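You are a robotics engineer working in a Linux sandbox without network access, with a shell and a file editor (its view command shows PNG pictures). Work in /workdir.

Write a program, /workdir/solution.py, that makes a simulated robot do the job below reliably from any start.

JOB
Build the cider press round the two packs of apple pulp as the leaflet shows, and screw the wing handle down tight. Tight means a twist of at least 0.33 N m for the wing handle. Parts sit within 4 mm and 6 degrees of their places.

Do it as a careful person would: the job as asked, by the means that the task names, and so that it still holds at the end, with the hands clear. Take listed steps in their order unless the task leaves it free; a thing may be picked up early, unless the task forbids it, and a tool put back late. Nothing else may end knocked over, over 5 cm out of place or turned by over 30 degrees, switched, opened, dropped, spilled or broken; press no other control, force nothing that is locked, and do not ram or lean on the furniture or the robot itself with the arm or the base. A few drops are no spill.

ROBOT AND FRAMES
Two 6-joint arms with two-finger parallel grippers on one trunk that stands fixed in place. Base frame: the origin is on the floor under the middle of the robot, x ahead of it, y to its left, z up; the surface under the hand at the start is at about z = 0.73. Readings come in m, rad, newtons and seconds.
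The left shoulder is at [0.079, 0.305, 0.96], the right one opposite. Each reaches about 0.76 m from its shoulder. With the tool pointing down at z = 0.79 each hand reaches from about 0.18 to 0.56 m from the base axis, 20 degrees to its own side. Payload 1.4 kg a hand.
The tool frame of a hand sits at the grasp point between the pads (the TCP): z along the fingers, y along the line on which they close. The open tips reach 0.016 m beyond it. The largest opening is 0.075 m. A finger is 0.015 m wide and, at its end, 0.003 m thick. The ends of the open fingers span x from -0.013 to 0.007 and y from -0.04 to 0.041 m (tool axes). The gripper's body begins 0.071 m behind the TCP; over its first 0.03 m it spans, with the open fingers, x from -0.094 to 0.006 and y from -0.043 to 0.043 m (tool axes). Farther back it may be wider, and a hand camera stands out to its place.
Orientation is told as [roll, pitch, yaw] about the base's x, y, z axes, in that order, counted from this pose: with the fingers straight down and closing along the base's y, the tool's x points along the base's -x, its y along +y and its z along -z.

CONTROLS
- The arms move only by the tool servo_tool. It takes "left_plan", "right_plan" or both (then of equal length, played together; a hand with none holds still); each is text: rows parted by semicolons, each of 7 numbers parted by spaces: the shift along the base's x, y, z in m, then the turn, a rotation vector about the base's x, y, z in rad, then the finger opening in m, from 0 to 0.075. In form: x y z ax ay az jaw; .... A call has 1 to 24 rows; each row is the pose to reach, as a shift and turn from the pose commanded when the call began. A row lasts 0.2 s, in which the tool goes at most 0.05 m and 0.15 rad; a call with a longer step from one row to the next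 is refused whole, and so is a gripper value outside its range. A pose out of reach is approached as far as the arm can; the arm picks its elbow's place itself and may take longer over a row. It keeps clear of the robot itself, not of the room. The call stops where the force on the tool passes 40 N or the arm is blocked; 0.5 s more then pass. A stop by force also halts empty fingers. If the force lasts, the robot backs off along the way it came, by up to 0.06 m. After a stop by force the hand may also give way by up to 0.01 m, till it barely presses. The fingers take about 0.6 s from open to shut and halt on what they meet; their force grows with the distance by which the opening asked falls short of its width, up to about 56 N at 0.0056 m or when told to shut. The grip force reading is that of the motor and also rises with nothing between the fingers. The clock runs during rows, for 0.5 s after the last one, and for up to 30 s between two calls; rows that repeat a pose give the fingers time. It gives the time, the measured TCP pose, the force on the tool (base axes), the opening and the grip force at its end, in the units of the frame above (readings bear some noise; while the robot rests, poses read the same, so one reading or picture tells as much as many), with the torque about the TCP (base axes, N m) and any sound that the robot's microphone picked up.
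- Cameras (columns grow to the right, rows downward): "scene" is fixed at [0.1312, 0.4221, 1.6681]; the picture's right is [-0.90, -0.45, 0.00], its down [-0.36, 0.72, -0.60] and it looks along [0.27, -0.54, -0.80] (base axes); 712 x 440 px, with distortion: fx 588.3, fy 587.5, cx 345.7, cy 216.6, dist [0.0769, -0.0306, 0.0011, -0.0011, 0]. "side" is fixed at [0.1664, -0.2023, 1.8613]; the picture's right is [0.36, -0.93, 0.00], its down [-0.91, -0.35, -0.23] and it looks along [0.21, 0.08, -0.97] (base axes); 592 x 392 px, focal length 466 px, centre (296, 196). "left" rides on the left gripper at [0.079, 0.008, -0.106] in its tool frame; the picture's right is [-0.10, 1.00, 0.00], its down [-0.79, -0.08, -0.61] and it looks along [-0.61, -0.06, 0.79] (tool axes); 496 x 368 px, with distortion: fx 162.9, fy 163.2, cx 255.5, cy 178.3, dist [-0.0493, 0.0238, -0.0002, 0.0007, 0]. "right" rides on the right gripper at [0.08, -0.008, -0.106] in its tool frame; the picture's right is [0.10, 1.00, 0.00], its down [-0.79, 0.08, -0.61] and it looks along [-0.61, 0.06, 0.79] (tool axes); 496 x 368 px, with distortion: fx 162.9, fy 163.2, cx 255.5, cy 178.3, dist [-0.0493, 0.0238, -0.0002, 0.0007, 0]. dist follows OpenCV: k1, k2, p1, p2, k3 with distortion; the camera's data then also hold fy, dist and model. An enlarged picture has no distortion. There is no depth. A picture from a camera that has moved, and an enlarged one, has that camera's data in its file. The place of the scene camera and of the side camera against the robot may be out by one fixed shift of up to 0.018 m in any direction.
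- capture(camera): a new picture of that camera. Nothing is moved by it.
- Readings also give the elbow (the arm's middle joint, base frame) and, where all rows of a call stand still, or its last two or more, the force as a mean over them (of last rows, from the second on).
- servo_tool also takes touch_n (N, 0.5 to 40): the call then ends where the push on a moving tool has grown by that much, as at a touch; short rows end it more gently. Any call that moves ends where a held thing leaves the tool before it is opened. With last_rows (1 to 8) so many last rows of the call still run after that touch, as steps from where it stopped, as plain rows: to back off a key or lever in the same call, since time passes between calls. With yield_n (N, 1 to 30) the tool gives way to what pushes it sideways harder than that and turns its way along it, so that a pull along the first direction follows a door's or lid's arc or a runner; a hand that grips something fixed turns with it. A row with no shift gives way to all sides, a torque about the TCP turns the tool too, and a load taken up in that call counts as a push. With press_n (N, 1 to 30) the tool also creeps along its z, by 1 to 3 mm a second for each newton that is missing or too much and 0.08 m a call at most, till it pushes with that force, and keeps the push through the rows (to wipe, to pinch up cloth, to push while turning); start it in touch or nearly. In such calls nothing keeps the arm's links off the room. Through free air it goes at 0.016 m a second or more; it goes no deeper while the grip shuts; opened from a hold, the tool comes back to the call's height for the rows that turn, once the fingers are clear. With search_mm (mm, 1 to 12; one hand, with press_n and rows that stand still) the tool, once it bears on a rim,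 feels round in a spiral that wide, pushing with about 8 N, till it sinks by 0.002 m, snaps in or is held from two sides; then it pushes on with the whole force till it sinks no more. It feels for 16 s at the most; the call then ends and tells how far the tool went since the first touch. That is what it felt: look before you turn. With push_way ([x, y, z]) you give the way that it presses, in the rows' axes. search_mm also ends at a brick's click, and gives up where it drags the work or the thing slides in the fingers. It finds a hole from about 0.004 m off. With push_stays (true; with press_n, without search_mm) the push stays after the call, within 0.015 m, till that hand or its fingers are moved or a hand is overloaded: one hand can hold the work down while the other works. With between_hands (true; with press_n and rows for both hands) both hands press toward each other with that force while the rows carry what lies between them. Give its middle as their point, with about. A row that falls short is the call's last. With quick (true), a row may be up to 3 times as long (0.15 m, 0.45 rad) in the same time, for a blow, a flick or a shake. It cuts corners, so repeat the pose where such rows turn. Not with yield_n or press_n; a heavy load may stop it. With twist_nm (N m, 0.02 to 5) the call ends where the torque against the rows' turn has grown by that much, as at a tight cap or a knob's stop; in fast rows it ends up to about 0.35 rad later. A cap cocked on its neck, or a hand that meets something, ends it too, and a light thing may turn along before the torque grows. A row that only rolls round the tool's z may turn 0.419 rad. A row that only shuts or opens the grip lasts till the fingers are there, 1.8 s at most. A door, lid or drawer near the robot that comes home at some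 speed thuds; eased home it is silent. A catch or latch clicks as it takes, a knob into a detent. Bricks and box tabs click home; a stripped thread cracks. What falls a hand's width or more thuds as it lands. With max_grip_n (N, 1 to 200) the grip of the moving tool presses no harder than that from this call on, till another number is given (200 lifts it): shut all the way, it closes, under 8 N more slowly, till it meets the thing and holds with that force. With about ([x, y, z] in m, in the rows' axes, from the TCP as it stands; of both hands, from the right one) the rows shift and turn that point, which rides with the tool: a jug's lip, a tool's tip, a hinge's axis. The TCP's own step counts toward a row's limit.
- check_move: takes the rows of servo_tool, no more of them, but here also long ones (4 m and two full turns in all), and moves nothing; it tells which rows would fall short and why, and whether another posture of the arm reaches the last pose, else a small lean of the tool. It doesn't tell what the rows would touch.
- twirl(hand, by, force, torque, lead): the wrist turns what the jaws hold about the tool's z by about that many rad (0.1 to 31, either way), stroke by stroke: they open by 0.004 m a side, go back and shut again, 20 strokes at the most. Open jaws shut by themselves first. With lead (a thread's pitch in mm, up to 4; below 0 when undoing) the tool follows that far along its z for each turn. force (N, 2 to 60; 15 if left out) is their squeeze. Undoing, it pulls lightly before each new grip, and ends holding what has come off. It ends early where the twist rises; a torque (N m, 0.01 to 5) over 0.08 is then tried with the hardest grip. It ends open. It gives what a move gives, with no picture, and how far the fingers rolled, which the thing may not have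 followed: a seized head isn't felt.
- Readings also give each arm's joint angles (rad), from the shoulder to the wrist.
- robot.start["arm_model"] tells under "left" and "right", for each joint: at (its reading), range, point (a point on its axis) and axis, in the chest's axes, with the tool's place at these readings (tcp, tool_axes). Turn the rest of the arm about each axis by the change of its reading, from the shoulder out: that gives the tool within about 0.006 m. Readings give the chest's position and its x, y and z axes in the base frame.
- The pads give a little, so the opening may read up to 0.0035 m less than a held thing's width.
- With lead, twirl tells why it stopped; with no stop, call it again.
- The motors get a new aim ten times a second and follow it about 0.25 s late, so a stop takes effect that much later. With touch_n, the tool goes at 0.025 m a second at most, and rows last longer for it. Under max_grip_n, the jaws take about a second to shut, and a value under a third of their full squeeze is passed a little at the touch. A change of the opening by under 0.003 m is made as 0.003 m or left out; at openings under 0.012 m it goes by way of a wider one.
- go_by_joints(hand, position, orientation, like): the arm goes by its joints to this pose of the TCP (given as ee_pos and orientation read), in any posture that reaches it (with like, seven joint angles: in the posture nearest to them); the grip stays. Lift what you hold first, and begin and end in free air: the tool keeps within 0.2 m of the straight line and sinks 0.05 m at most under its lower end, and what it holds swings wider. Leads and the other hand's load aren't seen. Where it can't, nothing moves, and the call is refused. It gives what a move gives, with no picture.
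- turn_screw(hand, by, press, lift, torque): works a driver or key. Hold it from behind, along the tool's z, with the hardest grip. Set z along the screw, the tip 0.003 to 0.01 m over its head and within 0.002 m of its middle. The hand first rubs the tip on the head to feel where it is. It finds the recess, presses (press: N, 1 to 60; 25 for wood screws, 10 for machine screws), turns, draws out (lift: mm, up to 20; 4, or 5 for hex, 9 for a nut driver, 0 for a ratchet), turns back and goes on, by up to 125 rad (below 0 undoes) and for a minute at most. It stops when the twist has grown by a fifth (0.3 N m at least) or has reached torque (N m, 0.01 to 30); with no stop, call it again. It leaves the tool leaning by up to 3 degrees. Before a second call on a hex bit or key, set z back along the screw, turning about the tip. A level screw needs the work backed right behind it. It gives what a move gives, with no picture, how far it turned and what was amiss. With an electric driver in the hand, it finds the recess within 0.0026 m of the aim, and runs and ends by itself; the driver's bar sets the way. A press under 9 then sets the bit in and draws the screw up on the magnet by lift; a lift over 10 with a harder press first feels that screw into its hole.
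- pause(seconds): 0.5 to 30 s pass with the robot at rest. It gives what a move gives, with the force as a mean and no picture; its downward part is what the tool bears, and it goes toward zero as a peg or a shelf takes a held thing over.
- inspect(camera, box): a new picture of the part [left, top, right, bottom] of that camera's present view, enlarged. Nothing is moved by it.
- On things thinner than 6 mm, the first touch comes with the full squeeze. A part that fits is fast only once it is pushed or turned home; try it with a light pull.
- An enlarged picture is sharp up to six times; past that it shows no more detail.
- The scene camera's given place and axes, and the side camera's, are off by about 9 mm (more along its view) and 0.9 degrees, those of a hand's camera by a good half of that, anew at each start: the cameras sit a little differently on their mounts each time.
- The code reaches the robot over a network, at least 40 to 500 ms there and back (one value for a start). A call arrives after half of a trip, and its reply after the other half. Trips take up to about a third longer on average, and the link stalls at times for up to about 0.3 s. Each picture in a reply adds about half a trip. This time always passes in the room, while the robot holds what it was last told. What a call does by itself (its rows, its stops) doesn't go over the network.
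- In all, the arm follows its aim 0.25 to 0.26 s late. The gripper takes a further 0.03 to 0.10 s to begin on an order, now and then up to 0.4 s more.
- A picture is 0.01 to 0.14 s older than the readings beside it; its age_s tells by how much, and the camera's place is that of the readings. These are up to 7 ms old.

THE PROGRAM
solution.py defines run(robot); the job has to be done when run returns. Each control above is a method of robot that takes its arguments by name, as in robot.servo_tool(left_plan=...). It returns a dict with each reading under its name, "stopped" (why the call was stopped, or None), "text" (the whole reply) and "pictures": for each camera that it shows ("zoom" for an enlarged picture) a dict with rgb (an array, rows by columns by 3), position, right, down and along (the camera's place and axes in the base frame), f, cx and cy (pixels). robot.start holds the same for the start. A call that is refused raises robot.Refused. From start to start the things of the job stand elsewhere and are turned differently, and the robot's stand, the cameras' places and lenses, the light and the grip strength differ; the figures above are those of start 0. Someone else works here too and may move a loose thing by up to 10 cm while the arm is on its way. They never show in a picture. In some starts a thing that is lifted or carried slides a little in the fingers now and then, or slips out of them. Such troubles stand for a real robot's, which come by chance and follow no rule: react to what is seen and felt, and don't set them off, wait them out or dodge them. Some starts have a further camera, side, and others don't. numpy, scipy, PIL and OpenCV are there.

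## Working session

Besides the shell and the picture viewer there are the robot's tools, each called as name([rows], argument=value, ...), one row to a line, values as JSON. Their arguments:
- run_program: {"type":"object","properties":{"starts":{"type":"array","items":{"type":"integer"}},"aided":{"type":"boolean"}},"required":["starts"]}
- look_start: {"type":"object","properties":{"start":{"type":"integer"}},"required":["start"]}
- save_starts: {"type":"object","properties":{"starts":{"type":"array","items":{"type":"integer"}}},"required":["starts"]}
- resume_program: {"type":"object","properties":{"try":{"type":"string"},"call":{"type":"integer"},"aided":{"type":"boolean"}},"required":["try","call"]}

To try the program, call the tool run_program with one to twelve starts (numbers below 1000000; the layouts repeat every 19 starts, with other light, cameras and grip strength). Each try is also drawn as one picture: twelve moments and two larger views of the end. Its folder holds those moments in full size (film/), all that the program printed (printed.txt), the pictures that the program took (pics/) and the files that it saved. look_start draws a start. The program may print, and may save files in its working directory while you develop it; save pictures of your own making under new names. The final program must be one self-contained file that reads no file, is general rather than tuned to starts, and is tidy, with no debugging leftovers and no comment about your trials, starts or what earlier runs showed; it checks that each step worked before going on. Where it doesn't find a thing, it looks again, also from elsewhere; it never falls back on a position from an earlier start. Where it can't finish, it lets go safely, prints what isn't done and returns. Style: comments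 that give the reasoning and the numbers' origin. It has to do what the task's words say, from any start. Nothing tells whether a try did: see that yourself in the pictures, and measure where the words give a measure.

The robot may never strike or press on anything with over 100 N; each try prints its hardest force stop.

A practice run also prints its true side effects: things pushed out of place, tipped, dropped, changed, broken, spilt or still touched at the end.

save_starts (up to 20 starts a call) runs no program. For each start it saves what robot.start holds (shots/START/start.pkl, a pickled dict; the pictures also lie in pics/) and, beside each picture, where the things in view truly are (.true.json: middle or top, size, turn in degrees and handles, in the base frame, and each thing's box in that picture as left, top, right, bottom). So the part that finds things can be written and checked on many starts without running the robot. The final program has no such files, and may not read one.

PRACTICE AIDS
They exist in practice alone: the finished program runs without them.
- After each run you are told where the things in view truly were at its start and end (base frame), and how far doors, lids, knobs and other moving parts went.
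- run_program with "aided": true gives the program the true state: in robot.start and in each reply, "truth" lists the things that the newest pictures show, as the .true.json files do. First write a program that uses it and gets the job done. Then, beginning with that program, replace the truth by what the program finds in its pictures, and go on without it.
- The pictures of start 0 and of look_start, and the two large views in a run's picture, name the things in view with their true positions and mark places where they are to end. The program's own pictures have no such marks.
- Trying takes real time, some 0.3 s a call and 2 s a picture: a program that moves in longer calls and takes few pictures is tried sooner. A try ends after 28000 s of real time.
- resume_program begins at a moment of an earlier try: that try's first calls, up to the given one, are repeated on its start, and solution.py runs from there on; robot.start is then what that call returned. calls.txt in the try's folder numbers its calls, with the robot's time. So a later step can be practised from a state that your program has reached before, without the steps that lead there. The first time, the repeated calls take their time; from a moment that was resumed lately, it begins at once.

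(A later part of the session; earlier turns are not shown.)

```bash
cd /workdir; cat src/l_plan.py src/j_route.py
```

```text
# ------------------------------------------------------------------ planning
class Seat:
    """Where a part belongs, as a pose in the pan's frame.

    `entry` is the height over that pose at which the part meets what guides it,
    and `drops` are the heights from which it may be let go.
    """

    def __init__(self, name, z, entry, drops, yaw=0.0, out=0.0):
        self.name, self.entry, self.drops = name, entry, drops
        self.local = pose(rz(yaw), rz(yaw) @ [out, 0, z])
        # It arrives over its place, and a little farther out if it has to stand beside something.
        self.aside = 0.012 * self.local[:3, 0] * (name in ("pack", "stave", "plate"))
        self.rise = 0.014 + (SPINDLE_TOP - z if name == "hoop" else entry)


def leaflet_steps():
    """The seats of the leaflet's steps 2 to 8. Heights follow from stacking the parts on the pan's floor."""
    walls, hoop, plates = SLOT_TOP - PAN_FLOOR, PAN_FLOOR + STAVE[2] - HOOP_LIP, PAN_FLOOR + PACK_H
    block = plates + PLATE_H
    collar = block + BLOCK_H
    return [[Seat("pack", PAN_FLOOR, walls, [0.001, 0.005], a) for a in (0, math.pi)],
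            [Seat("stave", PAN_FLOOR, walls, [0.001, 0.005, 0.009], (k + 0.5) * math.pi / 4, SLOT_R) for k in range(8)],
            [Seat("hoop", hoop, HOOP_LIP, [0.001, 0.005])],
            [Seat("plate", plates, hoop + 0.018 - plates, [0.001, 0.006, 0.012], a) for a in (0, math.pi)],
            [Seat("block", block, SPINDLE_TOP - block, [0.001, 0.008, 0.016])],
            [Seat("collar", collar, SPINDLE_TOP - collar, [0.001, 0.008, 0.016])],
            [Seat("wing", SPINDLE_TOP - 0.004, 0.004, [0.0])]]


def tightness(gaps):
    """The cost of passing that close to something; the hands are known to about a millimetre."""
    return np.where(gaps > 0.001, 2 * (1 - gaps / 0.008) ** 2, np.inf)


class Station:
    """A place where a part is taken or left, and what each arm's grips cost there.

    The part has the pose `local` in `base` (None: the base frame), or any of its
    `turns` from there. It comes and goes by way of the shift `lift`, and may be
    let go from the heights `drops`. At first only the arm's reach is reckoned
    with; `examine` then tells what the obstacles leave.
    """

    def __init__(self, thing, base, local, obstacles, lift, drops=(0.0,), tolls=0.0, turns=None, seat=None):
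        self.thing, self.base, self.local, self.seat = thing, base, local, seat
        self.obstacles, self.lift, self.drops = obstacles, lift, drops
        self.turns = thing.kind.turns if turns is None else turns
        self.tolls = np.broadcast_to(tolls, len(self.turns))
        self.tools, self.widths, self.tables, self.ways = thing.kind.tools, thing.kind.widths, {}, {}

    def as_held(self, arm):
        """The call of an arm that has the part in its fingers already; None if that grip won't do here."""
        station = copy.copy(self)
        station.tools, station.widths = inv(self.thing.local)[None], np.array([arm.opening + 0.001])
        station.tables, station.ways = {}, {}
        station.examine(arm)
        return Call(station, arm, 0) if np.isfinite(station.costs(arm)[0]) else None

    @property
    def T(self):
        return self.base.T @ self.local if self.base else self.local

    def table(self, arm):
        """The costs [turn, grip]."""
        if arm not in self.tables:
            tools = (self.T @ self.turns)[:, None] @ self.tools
            reserve = np.minimum(arm.solve(tools)[1], arm.solve(shifted(tools, self.lift))[1])
            reserve[tools[..., 2, 2] > 0.3] = 0
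            costs = 2 * np.maximum(1 - reserve / 0.35, 0) ** 2 + self.tolls[:, None]
            self.tables[arm] = np.where(reserve > 0.05, costs, np.inf)
        return self.tables[arm]

    def costs(self, arm):
        # The obstacles are likely to add something.
        return self.table(arm).min(0) + 0.4 * (arm not in self.ways)

    def examine(self, arm):
        """Find for each grip the best opening, height of release and way off, and what they cost."""
        table = self.table(arm)
        turn, grip = np.nonzero(np.isfinite(table))
        tools, widths = self.T @ self.turns[turn] @ self.tools[grip], self.widths[grip]

        def cost_of(rows, shifts, openings, part_stays=True):
            costs, parts = np.zeros(len(rows)), self.T @ self.turns[turn[rows]]
            for shift in shifts:
                q, reserve = arm.solve(shifted(tools[rows], shift))
                costs[reserve < 0.03] = np.inf
                if (left := np.isfinite(costs)).any():
                    gaps = arm.room(q[left], openings[left], self.obstacles, 0.008)
                    for shape, poses in hand_bodies(arm.tool_at(q[left]), openings[left]) * part_stays:
                        gaps = np.minimum(gaps, clearance(shape, poses, self.thing.shape, parts[left], 0.008))
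                    costs[left] = np.maximum(costs[left], tightness(gaps))
            return costs

        best, drop, opening = np.full(len(grip), np.inf), np.zeros(len(grip)), widths.copy()
        rows = np.arange(len(grip))
        rows = rows[np.isfinite(cost_of(rows, [self.drops[-1] * UP], widths + 0.007))]
        for height, (spare, extra) in itertools.product(self.drops, ((0.022, 0), (0.013, 0.1), (0.007, 0.2))):
            todo = rows[best[rows] > extra + 60 * height]
            wide = np.minimum(widths[todo] + spare, 0.075)
            costs = cost_of(todo, [height * UP], wide) + extra + 60 * height
            better = costs < best[todo]
            best[todo[better]], drop[todo[better]], opening[todo[better]] = costs[better], height, wide[better]
        best[rows] += 0.5 * cost_of(rows, [self.lift[2] * UP / 2, self.lift], widths[rows], False)
        # Open fingers come and go along themselves, or from above.
        passage, off = np.full(len(grip), np.inf), np.zeros((len(grip), 3))
        for extra, way in ((0, -0.05 * tools[:, :3, 2]), (0.15, np.tile(0.045 * UP, (len(grip), 1)))):
            todo = np.nonzero(np.isfinite(best) & (passage > extra))[0]
            low = drop[todo, None] * UP
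            costs = 0.5 * cost_of(todo, [low + s * way[todo] for s in (0.25, 0.55, 1)], opening[todo]) + extra
            better = todo[costs < passage[todo]]
            passage[todo], off[better] = np.minimum(costs, passage[todo]), way[better]
        table[turn, grip] += best + passage
        self.ways[arm] = {key: way for key, *way in zip(zip(turn, grip), drop, opening, off)}


class Thread(Station):
    """The spindle's tip. The wing handle may start on it at any turn, best where the arm can follow it a long way round."""

    def table(self, arm):
        if arm not in self.tables:
            table = super().table(arm)
            stroke = np.cumprod([np.roll(np.isfinite(table), k, 0) for k in range(1, 11)], 0).sum(0)
            table += 0.3 * (10 - stroke)
        return self.tables[arm]


class Call:
    """An arm's call at a station with one of the part's grips."""

    def __init__(self, station, arm, grip):
        turn = station.table(arm)[:, grip].argmin()
        self.station, self.arm, self.turn = station, arm, station.turns[turn]
        self.grip, self.width, self.cost = station.tools[grip], station.widths[grip], station.costs(arm)[grip]
        self.drop, self.opening, self.off = station.ways[arm][turn, grip]

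    @property
    def T(self):
        """The part's pose."""
        return self.station.T @ self.turn

    def tool(self, shift):
        """The tool's pose with the part, as it is held, at `shift` from its place."""
        return shifted(self.T, shift) @ inv(self.station.thing.local)

    def height(self):
        return self.station.thing.middle[2] - apply(self.T, self.station.thing.shape.middle)[2]

    def postures(self):
        """The arm's postures at the station, lifted from it, and clear of it."""
        return self.arm.solve(shifted(self.T @ self.grip, [np.zeros(3), self.station.lift, self.off, self.off + 0.05 * UP]))[0]


def lift_of(thing):
    return UP * (0.04 if thing.name == "stave" else 0.025)


def source(cell, thing):
    """The station at which a thing now is."""
    return Station(thing, thing, np.eye(4), cell.obstacles(skip=[thing]), lift_of(thing))


def goal(cell, thing, seat, obstacles, leeway=False):
    lift = seat.rise * UP + cell.pan.T[:3, :3] @ seat.aside
    turns, tolls = None, 0.0
    if seat.name == "wing":
        return Thread(thing, cell.pan, seat.local, obstacles, lift, seat.drops, tolls, cell.kinds["collar"].turns, seat)
    if seat.name == "pack" and leeway:
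        # The play round a pack allows a small turn and lean, which bring the wrist 2 cm nearer.
        leans = [(0, 0), (0, 3.5), (0, -3.5), (2, 3.5), (2, -3.5)]
        turns = np.array([turned(np.eye(4), [0, -lean * DEG, yaw * DEG], [0.025, 0, 0.06]) for lean, yaw in leans])
        tolls = [0, 1, 1, 1.5, 1.5]
    return Station(thing, cell.pan, seat.local, obstacles, lift, seat.drops, tolls, turns, seat)


def level_places(cell, kind):
    """Poses, each with its base, in which a part stands wholly on a board, or on the table between the boards."""
    shape, places = kind.shape, []
    corners = np.vstack([apply(board.T, board.shape.corners)[:, :2] for board in cell.boards()])
    spots = level_grid((cell.front(), corners[:, 1].min()), corners.max(0), 0.015).reshape(-1, 2)
    for yaw in np.arange(0, 360 / len(kind.turns), 30):
        T = shifted(pose(rz(yaw * DEG)) @ pose(None, -shape.middle * [1, 1, 0]), np.c_[spots, np.full(len(spots), TABLE_Z)])
        feet = apply(T, shape.points[shape.points[:, 2] < 0.004])
        beyond = [(np.abs(apply(inv(board.T), feet))[..., :2] - board.shape.high[:2]).max(2) for board in cell.boards()]
        places.append((cell.pan, T[(np.min(beyond, (0, 2)) > 0.01) & (feet[..., 0].min(1) > cell.front() + 0.025)]))
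        for board, out in zip(cell.boards(), beyond):
            # The wide hoop stands firmly even with a part of it over the edge.
            on = shifted(T[out.max(1) < (0.03 if kind.name == "hoop" else -0.003)], (board.T[2, 3] + BOARD - TABLE_Z) * UP)
            places.append((board, on[clearance(shape, shifted(on, 0.012 * UP), board.shape, board.T, 0.01) >= 0.01]))
    return places


def rests(cell, thing, obstacles):
    """Stations at which a part may be stood up to be taken anew; for a stave, the rack's grooves."""
    if thing.name == "stave":
        rack = next(t for t in cell.boards() if t.name == "rack")
        places = [(rack, shifted(rack.T, [rack.T[:3, :3] @ [x, y, BOARD] for y in (-0.055, -0.02, 0.02, 0.055)])) for x in GROOVES]
    else:
        places = level_places(cell, thing.kind)
    ground = [t.shape for t in cell.boards()] + [cell.fixtures[0][0]]
    stations, loose = [], [(shape, T) for shape, T in obstacles if shape not in ground]
    for base, poses in places:
        gaps = room([(thing.shape, poses)], loose, 0.03) if len(poses) else np.zeros(0)
        # The roomiest ones, some way apart.
        while len(gaps) and gaps.max() > 0.01:
            T = poses[gaps.argmax()]
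            stations.append(Station(thing, base, inv(base.T) @ T, obstacles, lift_of(thing), [0.001], 1.2))
            gaps[np.linalg.norm(poses[:, :3, 3] - T[:3, 3], axis=1) < (0.02 if thing.name == "stave" else 0.06)] = 0
    return stations


def cheapest(arms, starts, between, ends, stops):
    """The cheapest way from one of `starts` to one of `ends`, by up to `stops` of the stations `between`.

    Returns its cost and its legs (station, station, arm, grip).
    """
    grips = starts[0].thing.kind.costs
    reached, best = [(0.0, [], station) for station in starts], (np.inf, [])
    for _ in range(stops + 1):
        onward = {}
        for arm in arms:
            leaving = np.array([cost + station.costs(arm) for cost, _, station in reached])
            first, held = leaving.argmin(0), leaving.min(0) + grips
            for station in between + ends:
                costs = held + station.costs(arm)
                grip = costs.argmin()
                if costs[grip] < onward.get(station, (np.inf,))[0]:
                    _, legs, before = reached[first[grip]]
                    onward[station] = costs[grip], legs + [(before, station, arm, grip)]
        best = min([best] + [onward[end] for end in ends if end in onward], key=lambda way: way[0])
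        if not (reached := [(*onward[station], station) for station in between if station in onward]):
            break
    return best


def best_way(cell, things, seat):
    """The cost and the legs of the best way to bring one of the things to a seat."""
    arms, best = list(cell.arms.values()), (np.inf, [])
    # Unless it is settled which of them goes, each stays in the way.
    obstacles = cell.obstacles(skip=things * (len(things) == 1))
    starts = [source(cell, thing) for thing in things]
    for stops in (0, 2):
        ends = [goal(cell, things[0], seat, obstacles, leeway=stops > 0)]
        between = rests(cell, things[0], obstacles) if stops else []
        for _ in range(60):
            cost, legs = cheapest(arms, starts, between, ends, stops)
            unsure = [(station, arm) for *stations, arm, _ in legs for station in stations if arm not in station.ways]
            if not unsure:
                best = cost, legs
                break
            station, arm = min(unsure, key=lambda one: one[0] in between)
            station.examine(arm)
        # Setting down costs more than this.
        if best[0] < 3.5:
            break
    return best


def plan(cell, things, seat):
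    """The next leg, as two calls, on the way of one of the things to a seat."""
    _, legs = best_way(cell, things, seat)
    if not legs and len(things) > 1:
        _, legs = min((best_way(cell, [thing], seat) for thing in things), key=lambda way: way[0])
    if not legs:
        raise Trouble(f"no grip will bring a {seat.name} to its place")
    first, second, arm, grip = legs[0]
    second.thing = first.thing
    return Call(first, arm, grip), Call(second, arm, grip)


def stave_order(cell, seats):
    """The last stave must go where there is room between all the others, and so on backward."""
    stave = next(t for t in cell.things if t.name == "stave" and not t.fitted)
    order, left = [], list(seats)
    while left:
        costs = []
        for seat in left:
            others = [(stave.shape, cell.pan.T @ other.local) for other in left if other is not seat]
            station = goal(cell, stave, seat, cell.obstacles() + others)
            for arm in cell.arms.values():
                station.examine(arm)
            costs.append(min((station.costs(arm) + stave.kind.costs).min() for arm in cell.arms.values()))
        easy = [left[k] for k in np.argsort(costs) if costs[k] <= min(costs) + 0.5]
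        order, left = easy[::-1] + order, [seat for seat in left if seat not in easy]
    return order
# ------------------------------------------------------------ moving the arms
LEVERS = np.array([0.5, 0.5, 0.4, 0.28, 0.22, 0.14])    # how far the hand moves, at most, for a rad of each joint


def route(cell, arm, goal):
    """A path of joint angles to `goal` that keeps 14 mm from everything, or what its ends allow; None if none is found.

    It is the shortest way over a roadmap whose legs are only checked when they are wanted.
    """
    obstacles, rng = cell.obstacles(arm), np.random.default_rng(2)

    def gaps(q):
        return arm.room(q, arm.opening, obstacles, 0.015, arm.held and (arm.held.shape, arm.held.local))

    def length(i, j):
        return norm((nodes[i] - nodes[j]) * LEVERS)

    def clear(i, j):
        s = np.linspace(0, 1, 2 + int(length(i, j) / 0.008))
        need = np.full(len(s), 0.014)
        for end, k, away in ((0, i, s), (1, j, 1 - s)):
            if k == end:
                need = np.minimum(need, end_gaps[end] - 0.0015 + 0.06 * away * length(i, j))
        q = nodes[i] + np.outer(s, nodes[j] - nodes[i])
        return all((gaps(q[k::3]) >= need[k::3]).all() for k in range(min(3, len(s))))

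    nodes = [arm.q, goal]
    end_gaps, checked = gaps(np.array(nodes)), {}
    lifted = np.array([shifted(arm.tool_at(q), shift) for q in nodes for shift in
                       [(-back, 0, up) for up in (0.02, 0.05, 0.085, 0.125) for back in (0, 0.04)]])
    q, reserve = arm.solve(lifted)
    nodes += list(q[reserve > 0.02])
    for scatter in (0.0, 0.15, 0.3, 0.5, 0.5):
        if scatter:
            pairs = np.array(nodes)[rng.integers(len(nodes), size=(2, 60))]
            q = pairs[0] + rng.random((60, 1)) * (pairs[1] - pairs[0]) + scatter * rng.normal(size=(60, 6))
            q = q[arm.solve(arm.tool_at(q))[1] > 0.1]
            q = q[np.abs(arm.solve(arm.tool_at(q))[0] - q).max(1) < 1e-6]
            nodes += list(q[gaps(q) >= 0.014][:20]) if len(q) else []
        for _ in range(80):
            queue, reached, path = [(0.0, [0])], set(), None
            while queue and path is None:
                cost, way = heapq.heappop(queue)
                if way[-1] == 1:
                    path = way
                elif way[-1] not in reached:
                    reached.add(way[-1])
                    for k in set(range(len(nodes))) - reached:
                        if checked.get((way[-1], k), True):
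                            heapq.heappush(queue, (cost + length(way[-1], k) + 0.01, way + [k]))
            if path is None:
                break
            for leg in zip(path, path[1:]):
                if leg not in checked:
                    checked[leg] = clear(*leg)
                if not checked[leg]:
                    break
            else:
                return [nodes[i] + s * (nodes[j] - nodes[i]) for i, j in zip(path, path[1:])
                        for s in np.linspace(0, 1, 2 + int(length(i, j) / 0.02))[1:]]
    return None


def travel(cell, arm, T):
    """Take the tool to the pose T, round whatever is in the way."""
    q, reserve = arm.solve(T)
    path = route(cell, arm, q) if reserve > 0 else None
    if path is None:
        raise Trouble(f"no free way for the {arm.hand} arm")
    arm.follow(path)


def good_postures(arm, merit):
    """Joint angles with the hand well over the table, best first by merit(q, frames); drawn at random and refined."""
    rng = np.random.default_rng(3)
    low, high = np.array([-1.3, -1.0, -1.0, -2.0, -1.15, -1.8]), np.array([1.3, 1.4, 1.2, -0.2, 1.15, 1.8])
    q, kept, merits = rng.uniform(low, high, (20000, 6)), np.zeros((0, 6)), np.zeros(0)
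    for scatter in (0.2, 0.1, 0):
        frames = arm.stand @ links(arm.hand, q)
        back, reserve = arm.solve(frames[:, 6])
        up = (frames[:, 6, 2, 3] > TABLE_Z + 0.13) & (frames[:, 6, 0, 3] > 0.1)
        up &= (reserve > 0.12) & (np.abs(back - q).max(1) < 1e-6)
        kept, merits = np.vstack([kept, q[up]]), np.r_[merits, merit(q[up], frames[up])]
        best = np.argsort(-merits)[:1500]
        kept, merits = kept[best], merits[best]
        q = np.clip(np.repeat(kept[:150], 20, 0) + scatter * rng.normal(size=(3000, 6)), low, high)
    return kept


def take_posture(cell, arm, postures, shun=()):
    """Go to the first of the postures that has room, also from the bodies in `shun`, and a way to it."""
    for batch in np.array_split(postures, 30):
        roomy = arm.room(batch, 0.075, cell.obstacles(arm) + list(shun), 0.035) >= 0.035
        for q in batch[roomy][:2]:
            if path := route(cell, arm, q):
                return arm.follow(path)
    raise Trouble(f"no free place for the {arm.hand} arm")


def sight(camera, frames, pts):
    """For each posture, how finely a hand's camera sees level ground at the points (0: not at all), and its places."""
    eyes = frames[:, 6] @ camera.local
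    rays = pts - eyes[:, None, :3, 3]
    in_tool, ranges = rays @ frames[:, 6, :3, :3], np.linalg.norm(rays, axis=2)
    # As the camera sees them, the fingers begin 30 degrees off the tool's z.
    free = camera.lens.inside(camera.lens.project(rays @ eyes[:, :3, :3]), 8) & (-in_tool[..., 0] < 0.55 * in_tool[..., 2])
    steep = np.maximum(-rays[..., 2] / ranges, 0)
    near = max(0.18, 0.6 * norm(np.ptp(pts, axis=0)))
    return free * np.sqrt(steep * near / np.maximum(ranges, near)), eyes[:, :3, 3]


def shadow(cell, frames, pts):
    """For each posture, the share of the fixed cameras' rays to the points that the arm cuts."""
    joints = frames[..., :3, 3][:, [1, 2, 3, 5, 6]]
    knots = np.concatenate([joints, (joints[:, 1:] + joints[:, :-1]) / 2], 1)
    cut = []
    for eye in [camera.T[:3, 3] for camera in cell.cameras.values() if camera.parent is None]:
        rays = (pts - eye) / np.linalg.norm(pts - eye, axis=1, keepdims=True)
        aside = ((knots - eye) ** 2).sum(2)[..., None] - ((knots - eye) @ rays.T) ** 2
        cut.append((aside.min(1) < 0.08 ** 2).mean(1))
    return np.mean(cut, 0)


def vantage(cell, arm, pts, before):
    """Take a hand's camera to where it sees the points well, in another way than in the postures `before`."""
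    def merit(q, frames):
        seen, eyes = sight(cell.cameras[arm.hand], frames, pts)
        merits = seen.mean(1) * (seen > 0).mean(1)
        for old in [arm.q] + before[-6:]:
            eye = (arm.tool_at(old) @ cell.cameras[arm.hand].local)[:3, 3]
            merits *= 1 - np.exp(-((eyes - eye) ** 2).sum(1) / 0.16 ** 2 - ((q - old) ** 2).sum(1) / 3.0 ** 2)
        return merits

    take_posture(cell, arm, good_postures(arm, merit))
    before.append(arm.q)


def park(cell, arm, pts, shun=()):
    """Get an arm out of the way of the work at the points and of the fixed cameras, with its own camera on them."""
    middle = pts.mean(0)

    def merit(q, frames):
        hand = frames[:, 5:, :3, 3]
        away = np.linalg.norm((hand - middle)[..., :2], axis=2).min(1)
        aside = (SIDE[arm.hand] * (hand[..., 1] - middle[1])).min(1)
        near = np.maximum(0.3 - away, 0) + np.maximum(0.25 - aside, 0)
        return sight(cell.cameras[arm.hand], frames, pts)[0].mean(1) - 2 * shadow(cell, frames, pts) - 10 * near

    take_posture(cell, arm, good_postures(arm, merit), shun)
```

```bash
cd /workdir; cat src/e_parts.py src/f_belief.py
```

```text
# --------------------------------------------------------------------- parts
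# All sizes are in metres and come from fitting these outlines to close pictures
# of the parts. Each part's frame has z up as it is fitted in the press, with its
# origin in the bottom face; round parts, packs and plates have it on their axis.
TABLE_Z, BOARD = 0.73, 0.008
SLOT_R, SLOT_TOP, PAN_FLOOR, SPINDLE_TOP = 0.0616, 0.047, 0.030, 0.2155
STAVE = np.array([0.011, 0.042, 0.115])
PACK_R, PACK_FLAT, PACK_H = 0.0482, 0.0082, 0.094
HOOP_LIP, PLATE_H, BLOCK_H, COLLAR_H, WING_H = 0.015, 0.037, 0.024, 0.014, 0.030
GROOVES = (np.arange(4) - 1.5) * 0.055 + 0.0325
RACK_PLACES = [(x, y, BOARD) for x in GROOVES for y in (-0.045, 0.045)]


def pan_shape():
    """The spindle is the z axis, the spout points along -x and the rib runs along y."""
    s = Shape(0.003)
    s.arc(0.1006, 0.0447, 1, -1, 0.001)
    s.cylinder(0.107, 0.0275, 0.0447, 0.001, hollow=slab(PAN_FLOOR, 1, 0.1006))
    s.cylinder(0.0059, PAN_FLOOR, SPINDLE_TOP - 0.004, edges="v")
    s.cylinder(0.0042, SPINDLE_TOP - 0.004, SPINDLE_TOP, edges="t")
    for k in range(8):
        a = (k + 0.5) * math.pi / 4
        slot = s.walls(oblong(0.0563, 0.067, -0.0211, 0.0211, a), PAN_FLOOR, SLOT_TOP + 1e-5, 0.0006, -1, "t")
        s.prism(oblong(0.0526, 0.072, -0.0246, 0.0246, a), PAN_FLOOR, SLOT_TOP, 0.0006, "t", slot)
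    for a in (0, math.pi):
        s.prism(oblong(-0.0044, 0.0044, 0.007, 0.052, a), PAN_FLOOR, 0.0405, 0.0008, "t")
    gutter = s.walls(oblong(-0.14, -0.1, -0.012, 0.012), 0.026, 0.04, 0.0008, -1, "")
    s.prism(oblong(-0.1317, -0.1, -0.0157, 0.0157), 0.022, 0.038, 0.0008, "tbv", gutter)
    for k in range(4):
        a = (k + 0.5) * math.pi / 2
        s.cylinder(0.0135, 0, 0.029, 0, "b", centre=(0.0993 * math.cos(a), 0.0993 * math.sin(a)))
    return s.done()


def box_shape(x0, x1, y0, y1, z0, z1, bevel=0.0, step=0.002):
    s = Shape(step)
    s.prism(oblong(x0, x1, y0, y1), z0, z1, bevel)
    return s.done()


def stave_shape():
    """Both ends are chamfered all round."""
    s, (thick, wide, tall) = Shape(), STAVE * [0.5, 0.5, 1]
    rings = ((0.0016, 0), (0, 0.0032), (0, tall - 0.0032), (0.0016, tall))
    s.loft([np.c_[oblong(cut - thick, thick - cut, cut - wide, wide - cut), [z] * 4] for cut, z in rings], crease=0.3)
    return s.done()


def pack_shape():
    s = Shape(0.003)
    rings = ((0.0025, 0), (0, 0.008), (0, PACK_H - 0.008), (0.0025, PACK_H))
    s.loft([bow(PACK_R - inset, PACK_FLAT + inset, z, 10) for inset, z in rings])
    return s.done()


def hoop_shape():
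    """A skirt that goes round the staves, a lip that rests on them, and two tabs."""
    s = Shape(0.003)
    s.arc(0.0765, 0, -1)
    s.cylinder(0.076, 0, 0.018, 0.003, "tv", s.bore(0.0548, HOOP_LIP, 0.018, 0.0003))
    for a in (0, math.pi):
        s.prism(oblong(-0.0158, 0.0158, 0.0638, 0.0684, a), 0.018, 0.041, 0.0012)
    return s.done()


def plate_shape():
    s = Shape()
    s.loft([bow(0.0515, 0.0078, z, 12) for z in (0, 0.0132)], 0.0003)
    s.prism(oblong(0.0212, 0.0368, -0.0298, 0.0298), 0.0132, PLATE_H, 0.001)
    return s.done()


def block_shape():
    s = Shape()
    s.prism(oblong(-0.046, 0.046, -0.018, 0.018), 0, BLOCK_H, 0.0003, hollow=s.bore(0.0069, 0, BLOCK_H))
    return s.done()


def collar_shape():
    s = Shape()
    s.cylinder(0.019, 0, COLLAR_H, 0.0007, hollow=s.bore(0.0066, 0, COLLAR_H, 0.0007))
    return s.done()


def wing_shape():
    s = Shape()
    s.cylinder(0.015, 0, WING_H, 0.0007, hollow=s.bore(0.0061, 0, WING_H, 0.0005))
    for a in (0, math.pi):
        s.prism(oblong(-0.0055, 0.0055, 0.012, 0.0485, a), 0.013, WING_H, 0.0025)
    return s.done()


def board_shape(grooves=(), staves=()):
    """A board, with grooves across x, and with staves that stand in them."""
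    s = Shape(0.004)
    s.prism(oblong(-0.15, 0.15, -0.115, 0.115), 0, BOARD, 0.0005)
    for x, side in itertools.product(grooves, (-0.0109, 0.0109)):
        s.prism(oblong(x + side - 0.0046, x + side + 0.0046, -0.0795, 0.0795), BOARD, 0.0303, 0.0005, "tv")
    for x, y, z in staves:
        s.prism(oblong(-0.0055, 0.0055, -0.021, 0.021) + [x, y], z, z + STAVE[2], 0.0015, "tv")
    return s.done()


def leaflet_shape():
    """An A3 card that leans back along x by 31 degrees, with its prop behind it."""
    s = Shape(0.012)
    s.loft([[[0.15, y, 0], [0, y, 0], [0.153, y, 0.2546]] for y in (-0.21, 0.21)])
    s.edges[s.edges[:, 0] > 0.601 * s.edges[:, 2] + 0.001, 14] = 2
    return s.done()


def finger_shape(sides, opening=0.0):
    """The fingers on the given sides (+1, -1) of the tool's y axis."""
    s = Shape()
    # In mm: z, then x of the back and of the front, then the thickness.
    layers = [(-57, -90, 10, 22), (-45, -86, 9.4, 17.8), (-35, -60, 8.7, 14.3), (-24, -37.8, 7.9, 10.3),
              (-12, -27.7, 7, 6.7), (9, -12.1, 5.5, 4.2), (16, -6, 5, 3.2)]
    for side in sides:
        rings = [np.c_[oblong(back, front, *sorted(side * (np.array([0.5, thick]) + 500 * opening))), [z] * 4] / 1000
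                 for z, back, front, thick in layers]
        for pair in zip(rings, rings[1:]):
            s.loft(pair)
    # No edge shows where two layers meet, and near its root the finger is only roughly of this shape.
    x, z, level = s.edges[:, 0], s.edges[:, 2], np.abs(s.edges[:, 5]) < 0.01
    s.edges[(level & (z < 0.015)) | (z < -0.045) | ((z < -0.024) & (x < 0)), 14] = 2
    return s.done()


def palm_shape():
    """The gripper's body and motor, in the tool's frame."""
    s = Shape(0.006)
    s.prism(oblong(-0.092, 0.008, -0.044, 0.044), -0.084, -0.057)
    s.cylinder(0.030, -0.2, -0.084, centre=(-TOOL_OFF, 0))
    return s.done()


def stalk_shape():
    """The hand's camera on its stalk, in the tool's frame."""
    s = Shape(0.006)
    s.prism(oblong(-0.02, 0.066, -0.016, 0.016), -0.125, -0.1)
    s.prism(oblong(0.064, 0.101, -0.024, 0.024), -0.131, -0.092)
    return s.done()


FINGERS, PALM, STALK = {side: finger_shape([side]) for side in (1, -1)}, palm_shape(), stalk_shape()
# Boxes round the upper arm, the forearm and the wrist, each with the joint whose frame it rides in.
LIMBS = [(1, box_shape(-0.035, 0.035, -0.045, 0.045, 0.04, UPPER + 0.04, step=0.015)),
         (2, box_shape(-0.04, FORE + 0.035, -0.04, 0.04, 0.015, FORE_UP + 0.035, step=0.015)),
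         (3, box_shape(-0.04, 0.08, -0.036, 0.036, -WRIST - 0.035, 0.035, step=0.012))]

SHOULDER = Shape(0.01)
SHOULDER.cylinder(0.058, -0.085, 0.04, centre=(0.01, 0))
SHOULDER.done()
# The palm, the camera and the limbs are known less well than the fingers, and count as that much larger.
MARGINS = {PALM: 0.002, STALK: 0.003, **{shape: 0.006 for _, shape in LIMBS}}


def hand_bodies(tool, opening):
    """Shapes and poses of the two fingers, the palm and the camera."""
    across = tool[..., :3, 1] * np.asarray(opening)[..., None] / 2
    return [(FINGERS[side], shifted(tool, side * across)) for side in FINGERS] + [(PALM, tool), (STALK, tool)]


def pinches(points, axis, width, cost=0.0, step=7.5):
    """Grips at `points` that close along the level `axis`, coming from every direction round it."""
    grips = []
    for point in np.array(points, float).reshape(-1, 3) / 1000:
        for angle in np.arange(-180, 180, step) * DEG:
            along = rot(np.multiply(axis, angle)) @ -UP
            # The middle of a pad's flat end lies 6 mm beyond the TCP.
            grips.append((pose(np.c_[np.cross(axis, along), axis, along], point - 0.006 * along), width / 1000, cost))
    return grips


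class Kind:
    """A sort of part: its shape, the turns that leave it looking the same, and the ways to hold it.

    `rough` is how closely its outline follows the model.
    """

    def __init__(self, name, shape, symmetry=1, grips=(), rough=0.0003):
        self.name, self.shape, self.rough = name, shape, rough
        self.turns = np.array([pose(rz(2 * math.pi * k / symmetry)) for k in range(symmetry)])
        if grips:
            tools, widths, costs = map(np.array, zip(*grips))
            gaps = [clearance(body, poses, shape, np.eye(4), 0.003) for body, poses in hand_bodies(tools, widths + 0.006)]
            free = np.min(gaps, 0) > 0.0015
            self.tools, self.widths, self.costs = tools[free], widths[free], costs[free]


def part_kinds():
    """Points are in mm in the part's frame; a grip costs more the less firmly it holds."""
    x, y = np.eye(3)[:2]
    stave, pack, hoop, plate, block, collar, wing = ([] for _ in range(7))
    for z, cost in ((111, 1.0), (106, 0.4), (98, 0.1), (85, 0.1), (65, 0.2), (48, 0.3)):
        stave += pinches([0, 0, z], y, 42, cost + 0.3) + pinches([0, 0, z], x, 11, cost)
        stave += pinches([[0, -12, z], [0, 12, z]], x, 11, cost + 0.3, 15)
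    hoop += pinches([0, 66, 32], y, 5.3) + pinches([0, 66, 32], -y, 5.3)
    for sign in (1, -1):
        for off, width, cost in ((0, 40, 0), (10, 39.7, 0.1), (17, 38.5, 0.4), (23, 37, 1.0)):
            for side in {off, -off}:
                pack += pinches([[8.2 + width / 2, side, z] for z in (84, 74, 55)], sign * x, width, cost)
        for a in np.arange(-60, 61, 20) * DEG:
            hoop += pinches(rz(a) @ [66, 0, 13], sign * rz(a) @ x, 21, 0.8, 15)
        for off, cost in ((0, 0), (11, 0.2), (21, 0.5)):
            plate += pinches([[29, side, 28] for side in {off, -off}], sign * x, 15.6, cost)
        plate += pinches([29, 0, 28], sign * y, 59.6, 0.2)
    for off, cost in ((0, 0), (14, 0.2), (28, 0.6)):
        block += pinches([[side, 0, 15] for side in {off, -off}], y, 36, cost)
    for z, cost in ((10, 0), (12, 0.2), (14, 0.6)):
        collar += pinches([0, 0, z], y, 38, cost)
    wing += pinches([0, 0, 16], x, 30) + pinches([0, 0, 22], x, 30, 0.2)
    wing += pinches([[0, 30, 22], [0, -30, 22]], x, 11, 0.5)
    return {kind.name: kind for kind in (
        Kind("pan", pan_shape()), Kind("leaflet", leaflet_shape(), rough=0.002),
        Kind("board", board_shape(), rough=0.0006), Kind("rack", board_shape(GROOVES), rough=0.0006),
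        Kind("full rack", board_shape(GROOVES, RACK_PLACES), rough=0.0008),
        Kind("stave", stave_shape(), 2, stave), Kind("pack", pack_shape(), 1, pack, 0.0015),
        Kind("hoop", hoop_shape(), 2, hoop), Kind("plate", plate_shape(), 1, plate),
        Kind("block", block_shape(), 2, block), Kind("collar", collar_shape(), 24, collar),
        Kind("wing", wing_shape(), 2, wing))}


# -------------------------------------------------------------------- belief
class Belief:
    """One Kalman filter over the errors of everything whose pose matters.

    Cameras, arms and things all enrol here. A picture tells how a thing lies
    against a camera; the filter shares the surprise out among them, so the arms
    and cameras get calibrated by the same looks that find the parts.
    """

    def __init__(self):
        self.cov = np.zeros((0, 0))
        self.members = []

    def enrol(self, member, spread):
        start = len(self.cov)
        self.cov = block_diag(self.cov, np.diag(np.square(spread)))
        self.members.append(member)
        return slice(start, len(self.cov))

    def retire(self, member):
        keep = np.r_[:member.slot.start, member.slot.stop:len(self.cov)]
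        self.cov, size = self.cov[np.ix_(keep, keep)], len(self.cov) - len(keep)
        place = self.members.index(member)
        del self.members[place]
        for later in self.members[place:]:
            later.slot = slice(later.slot.start - size, later.slot.stop - size)

    @contextlib.contextmanager
    def trial(self):
        """Whatever is taken in meanwhile is forgotten again."""
        cov, members, states = self.cov.copy(), list(self.members), [dict(vars(member)) for member in self.members]
        yield
        self.cov, self.members = cov, members
        for member, state in zip(members, states):
            vars(member).update(state)

    def relation(self, frame, other):
        """How the twist of `frame` against `other` (None: the base), in its own axes, hangs on the errors."""
        return adjoint(inv(frame.T)) @ (frame.jacobian() - (other.jacobian() if other else 0))

    def spread(self, frame, other):
        H = self.relation(frame, other)
        return H @ self.cov @ H.T

    def fuse(self, frame, other, seen, info, pull=np.zeros(6)):
        """Take in that `frame` lies at `seen` in `other`; info and pull are the fit's curvature and slope."""
        applied = np.zeros(len(self.cov))
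        for _ in range(3):
            H = self.relation(frame, other)
            miss = twist_of(inv(frame.T) @ (other.T if other else np.eye(4)) @ seen)
            PH = self.cov @ H.T
            gain = PH @ np.linalg.inv(np.eye(6) + info @ H @ PH)
            errors = gain @ (info @ (miss + H @ applied) + pull)
            for member in self.members:
                member.correct((errors - applied)[member.slot])
            applied = errors
        self.cov -= gain @ info @ PH.T
        self.cov = (self.cov + self.cov.T) / 2


class Frame:
    """A pose in a parent frame (None: the base), with an uncertain twist in its own axes."""

    def __init__(self, belief, parent, local, spread):
        self.belief, self.parent, self.local = belief, parent, local
        self.slot = belief.enrol(self, spread)

    @property
    def T(self):
        return self.parent.T @ self.local if self.parent else self.local

    def jacobian(self):
        J = self.parent.jacobian() if self.parent else np.zeros((6, len(self.belief.cov)))
        J[:, self.slot] += adjoint(self.T)
        return J

    def correct(self, errors):
        self.local = nudged(self.local, errors)

    def attach(self, parent):
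        """From now on ride with `parent`."""
        H, cov = self.belief.relation(self, parent), self.belief.cov
        self.local = inv(parent.T) @ self.T if parent else self.T
        self.parent = parent
        cov[self.slot] = H @ cov
        cov[:, self.slot] = cov @ H.T

    def relabel(self, turn):
        """Count the frame as turned in a way that leaves the thing looking the same."""
        A, cov = adjoint(inv(turn)), self.belief.cov
        self.local = self.local @ turn
        cov[self.slot] = A @ cov[self.slot]
        cov[:, self.slot] = cov[:, self.slot] @ A.T

    def loosen(self, spread, axes=None):
        """Allow for an unseen shift and turn along and about `axes` (its own if None)."""
        A = np.eye(6) if axes is None else adjoint(inv(self.T) @ axes)
        self.belief.cov[self.slot, self.slot] += A @ np.diag(np.square(spread)) @ A.T

    def reset(self, parent, local, spread, axes=None):
        """Forget what was known, and start anew."""
        self.parent, self.local = parent, local
        self.belief.cov[self.slot] = self.belief.cov[:, self.slot] = 0
        self.loosen(spread, axes)


def spread6(shift, turn):
    """Six spreads from one or three for the shift (mm) and for the turn (degrees)."""
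    return np.r_[np.ones(3) * shift / 1000, np.ones(3) * turn * DEG]
```

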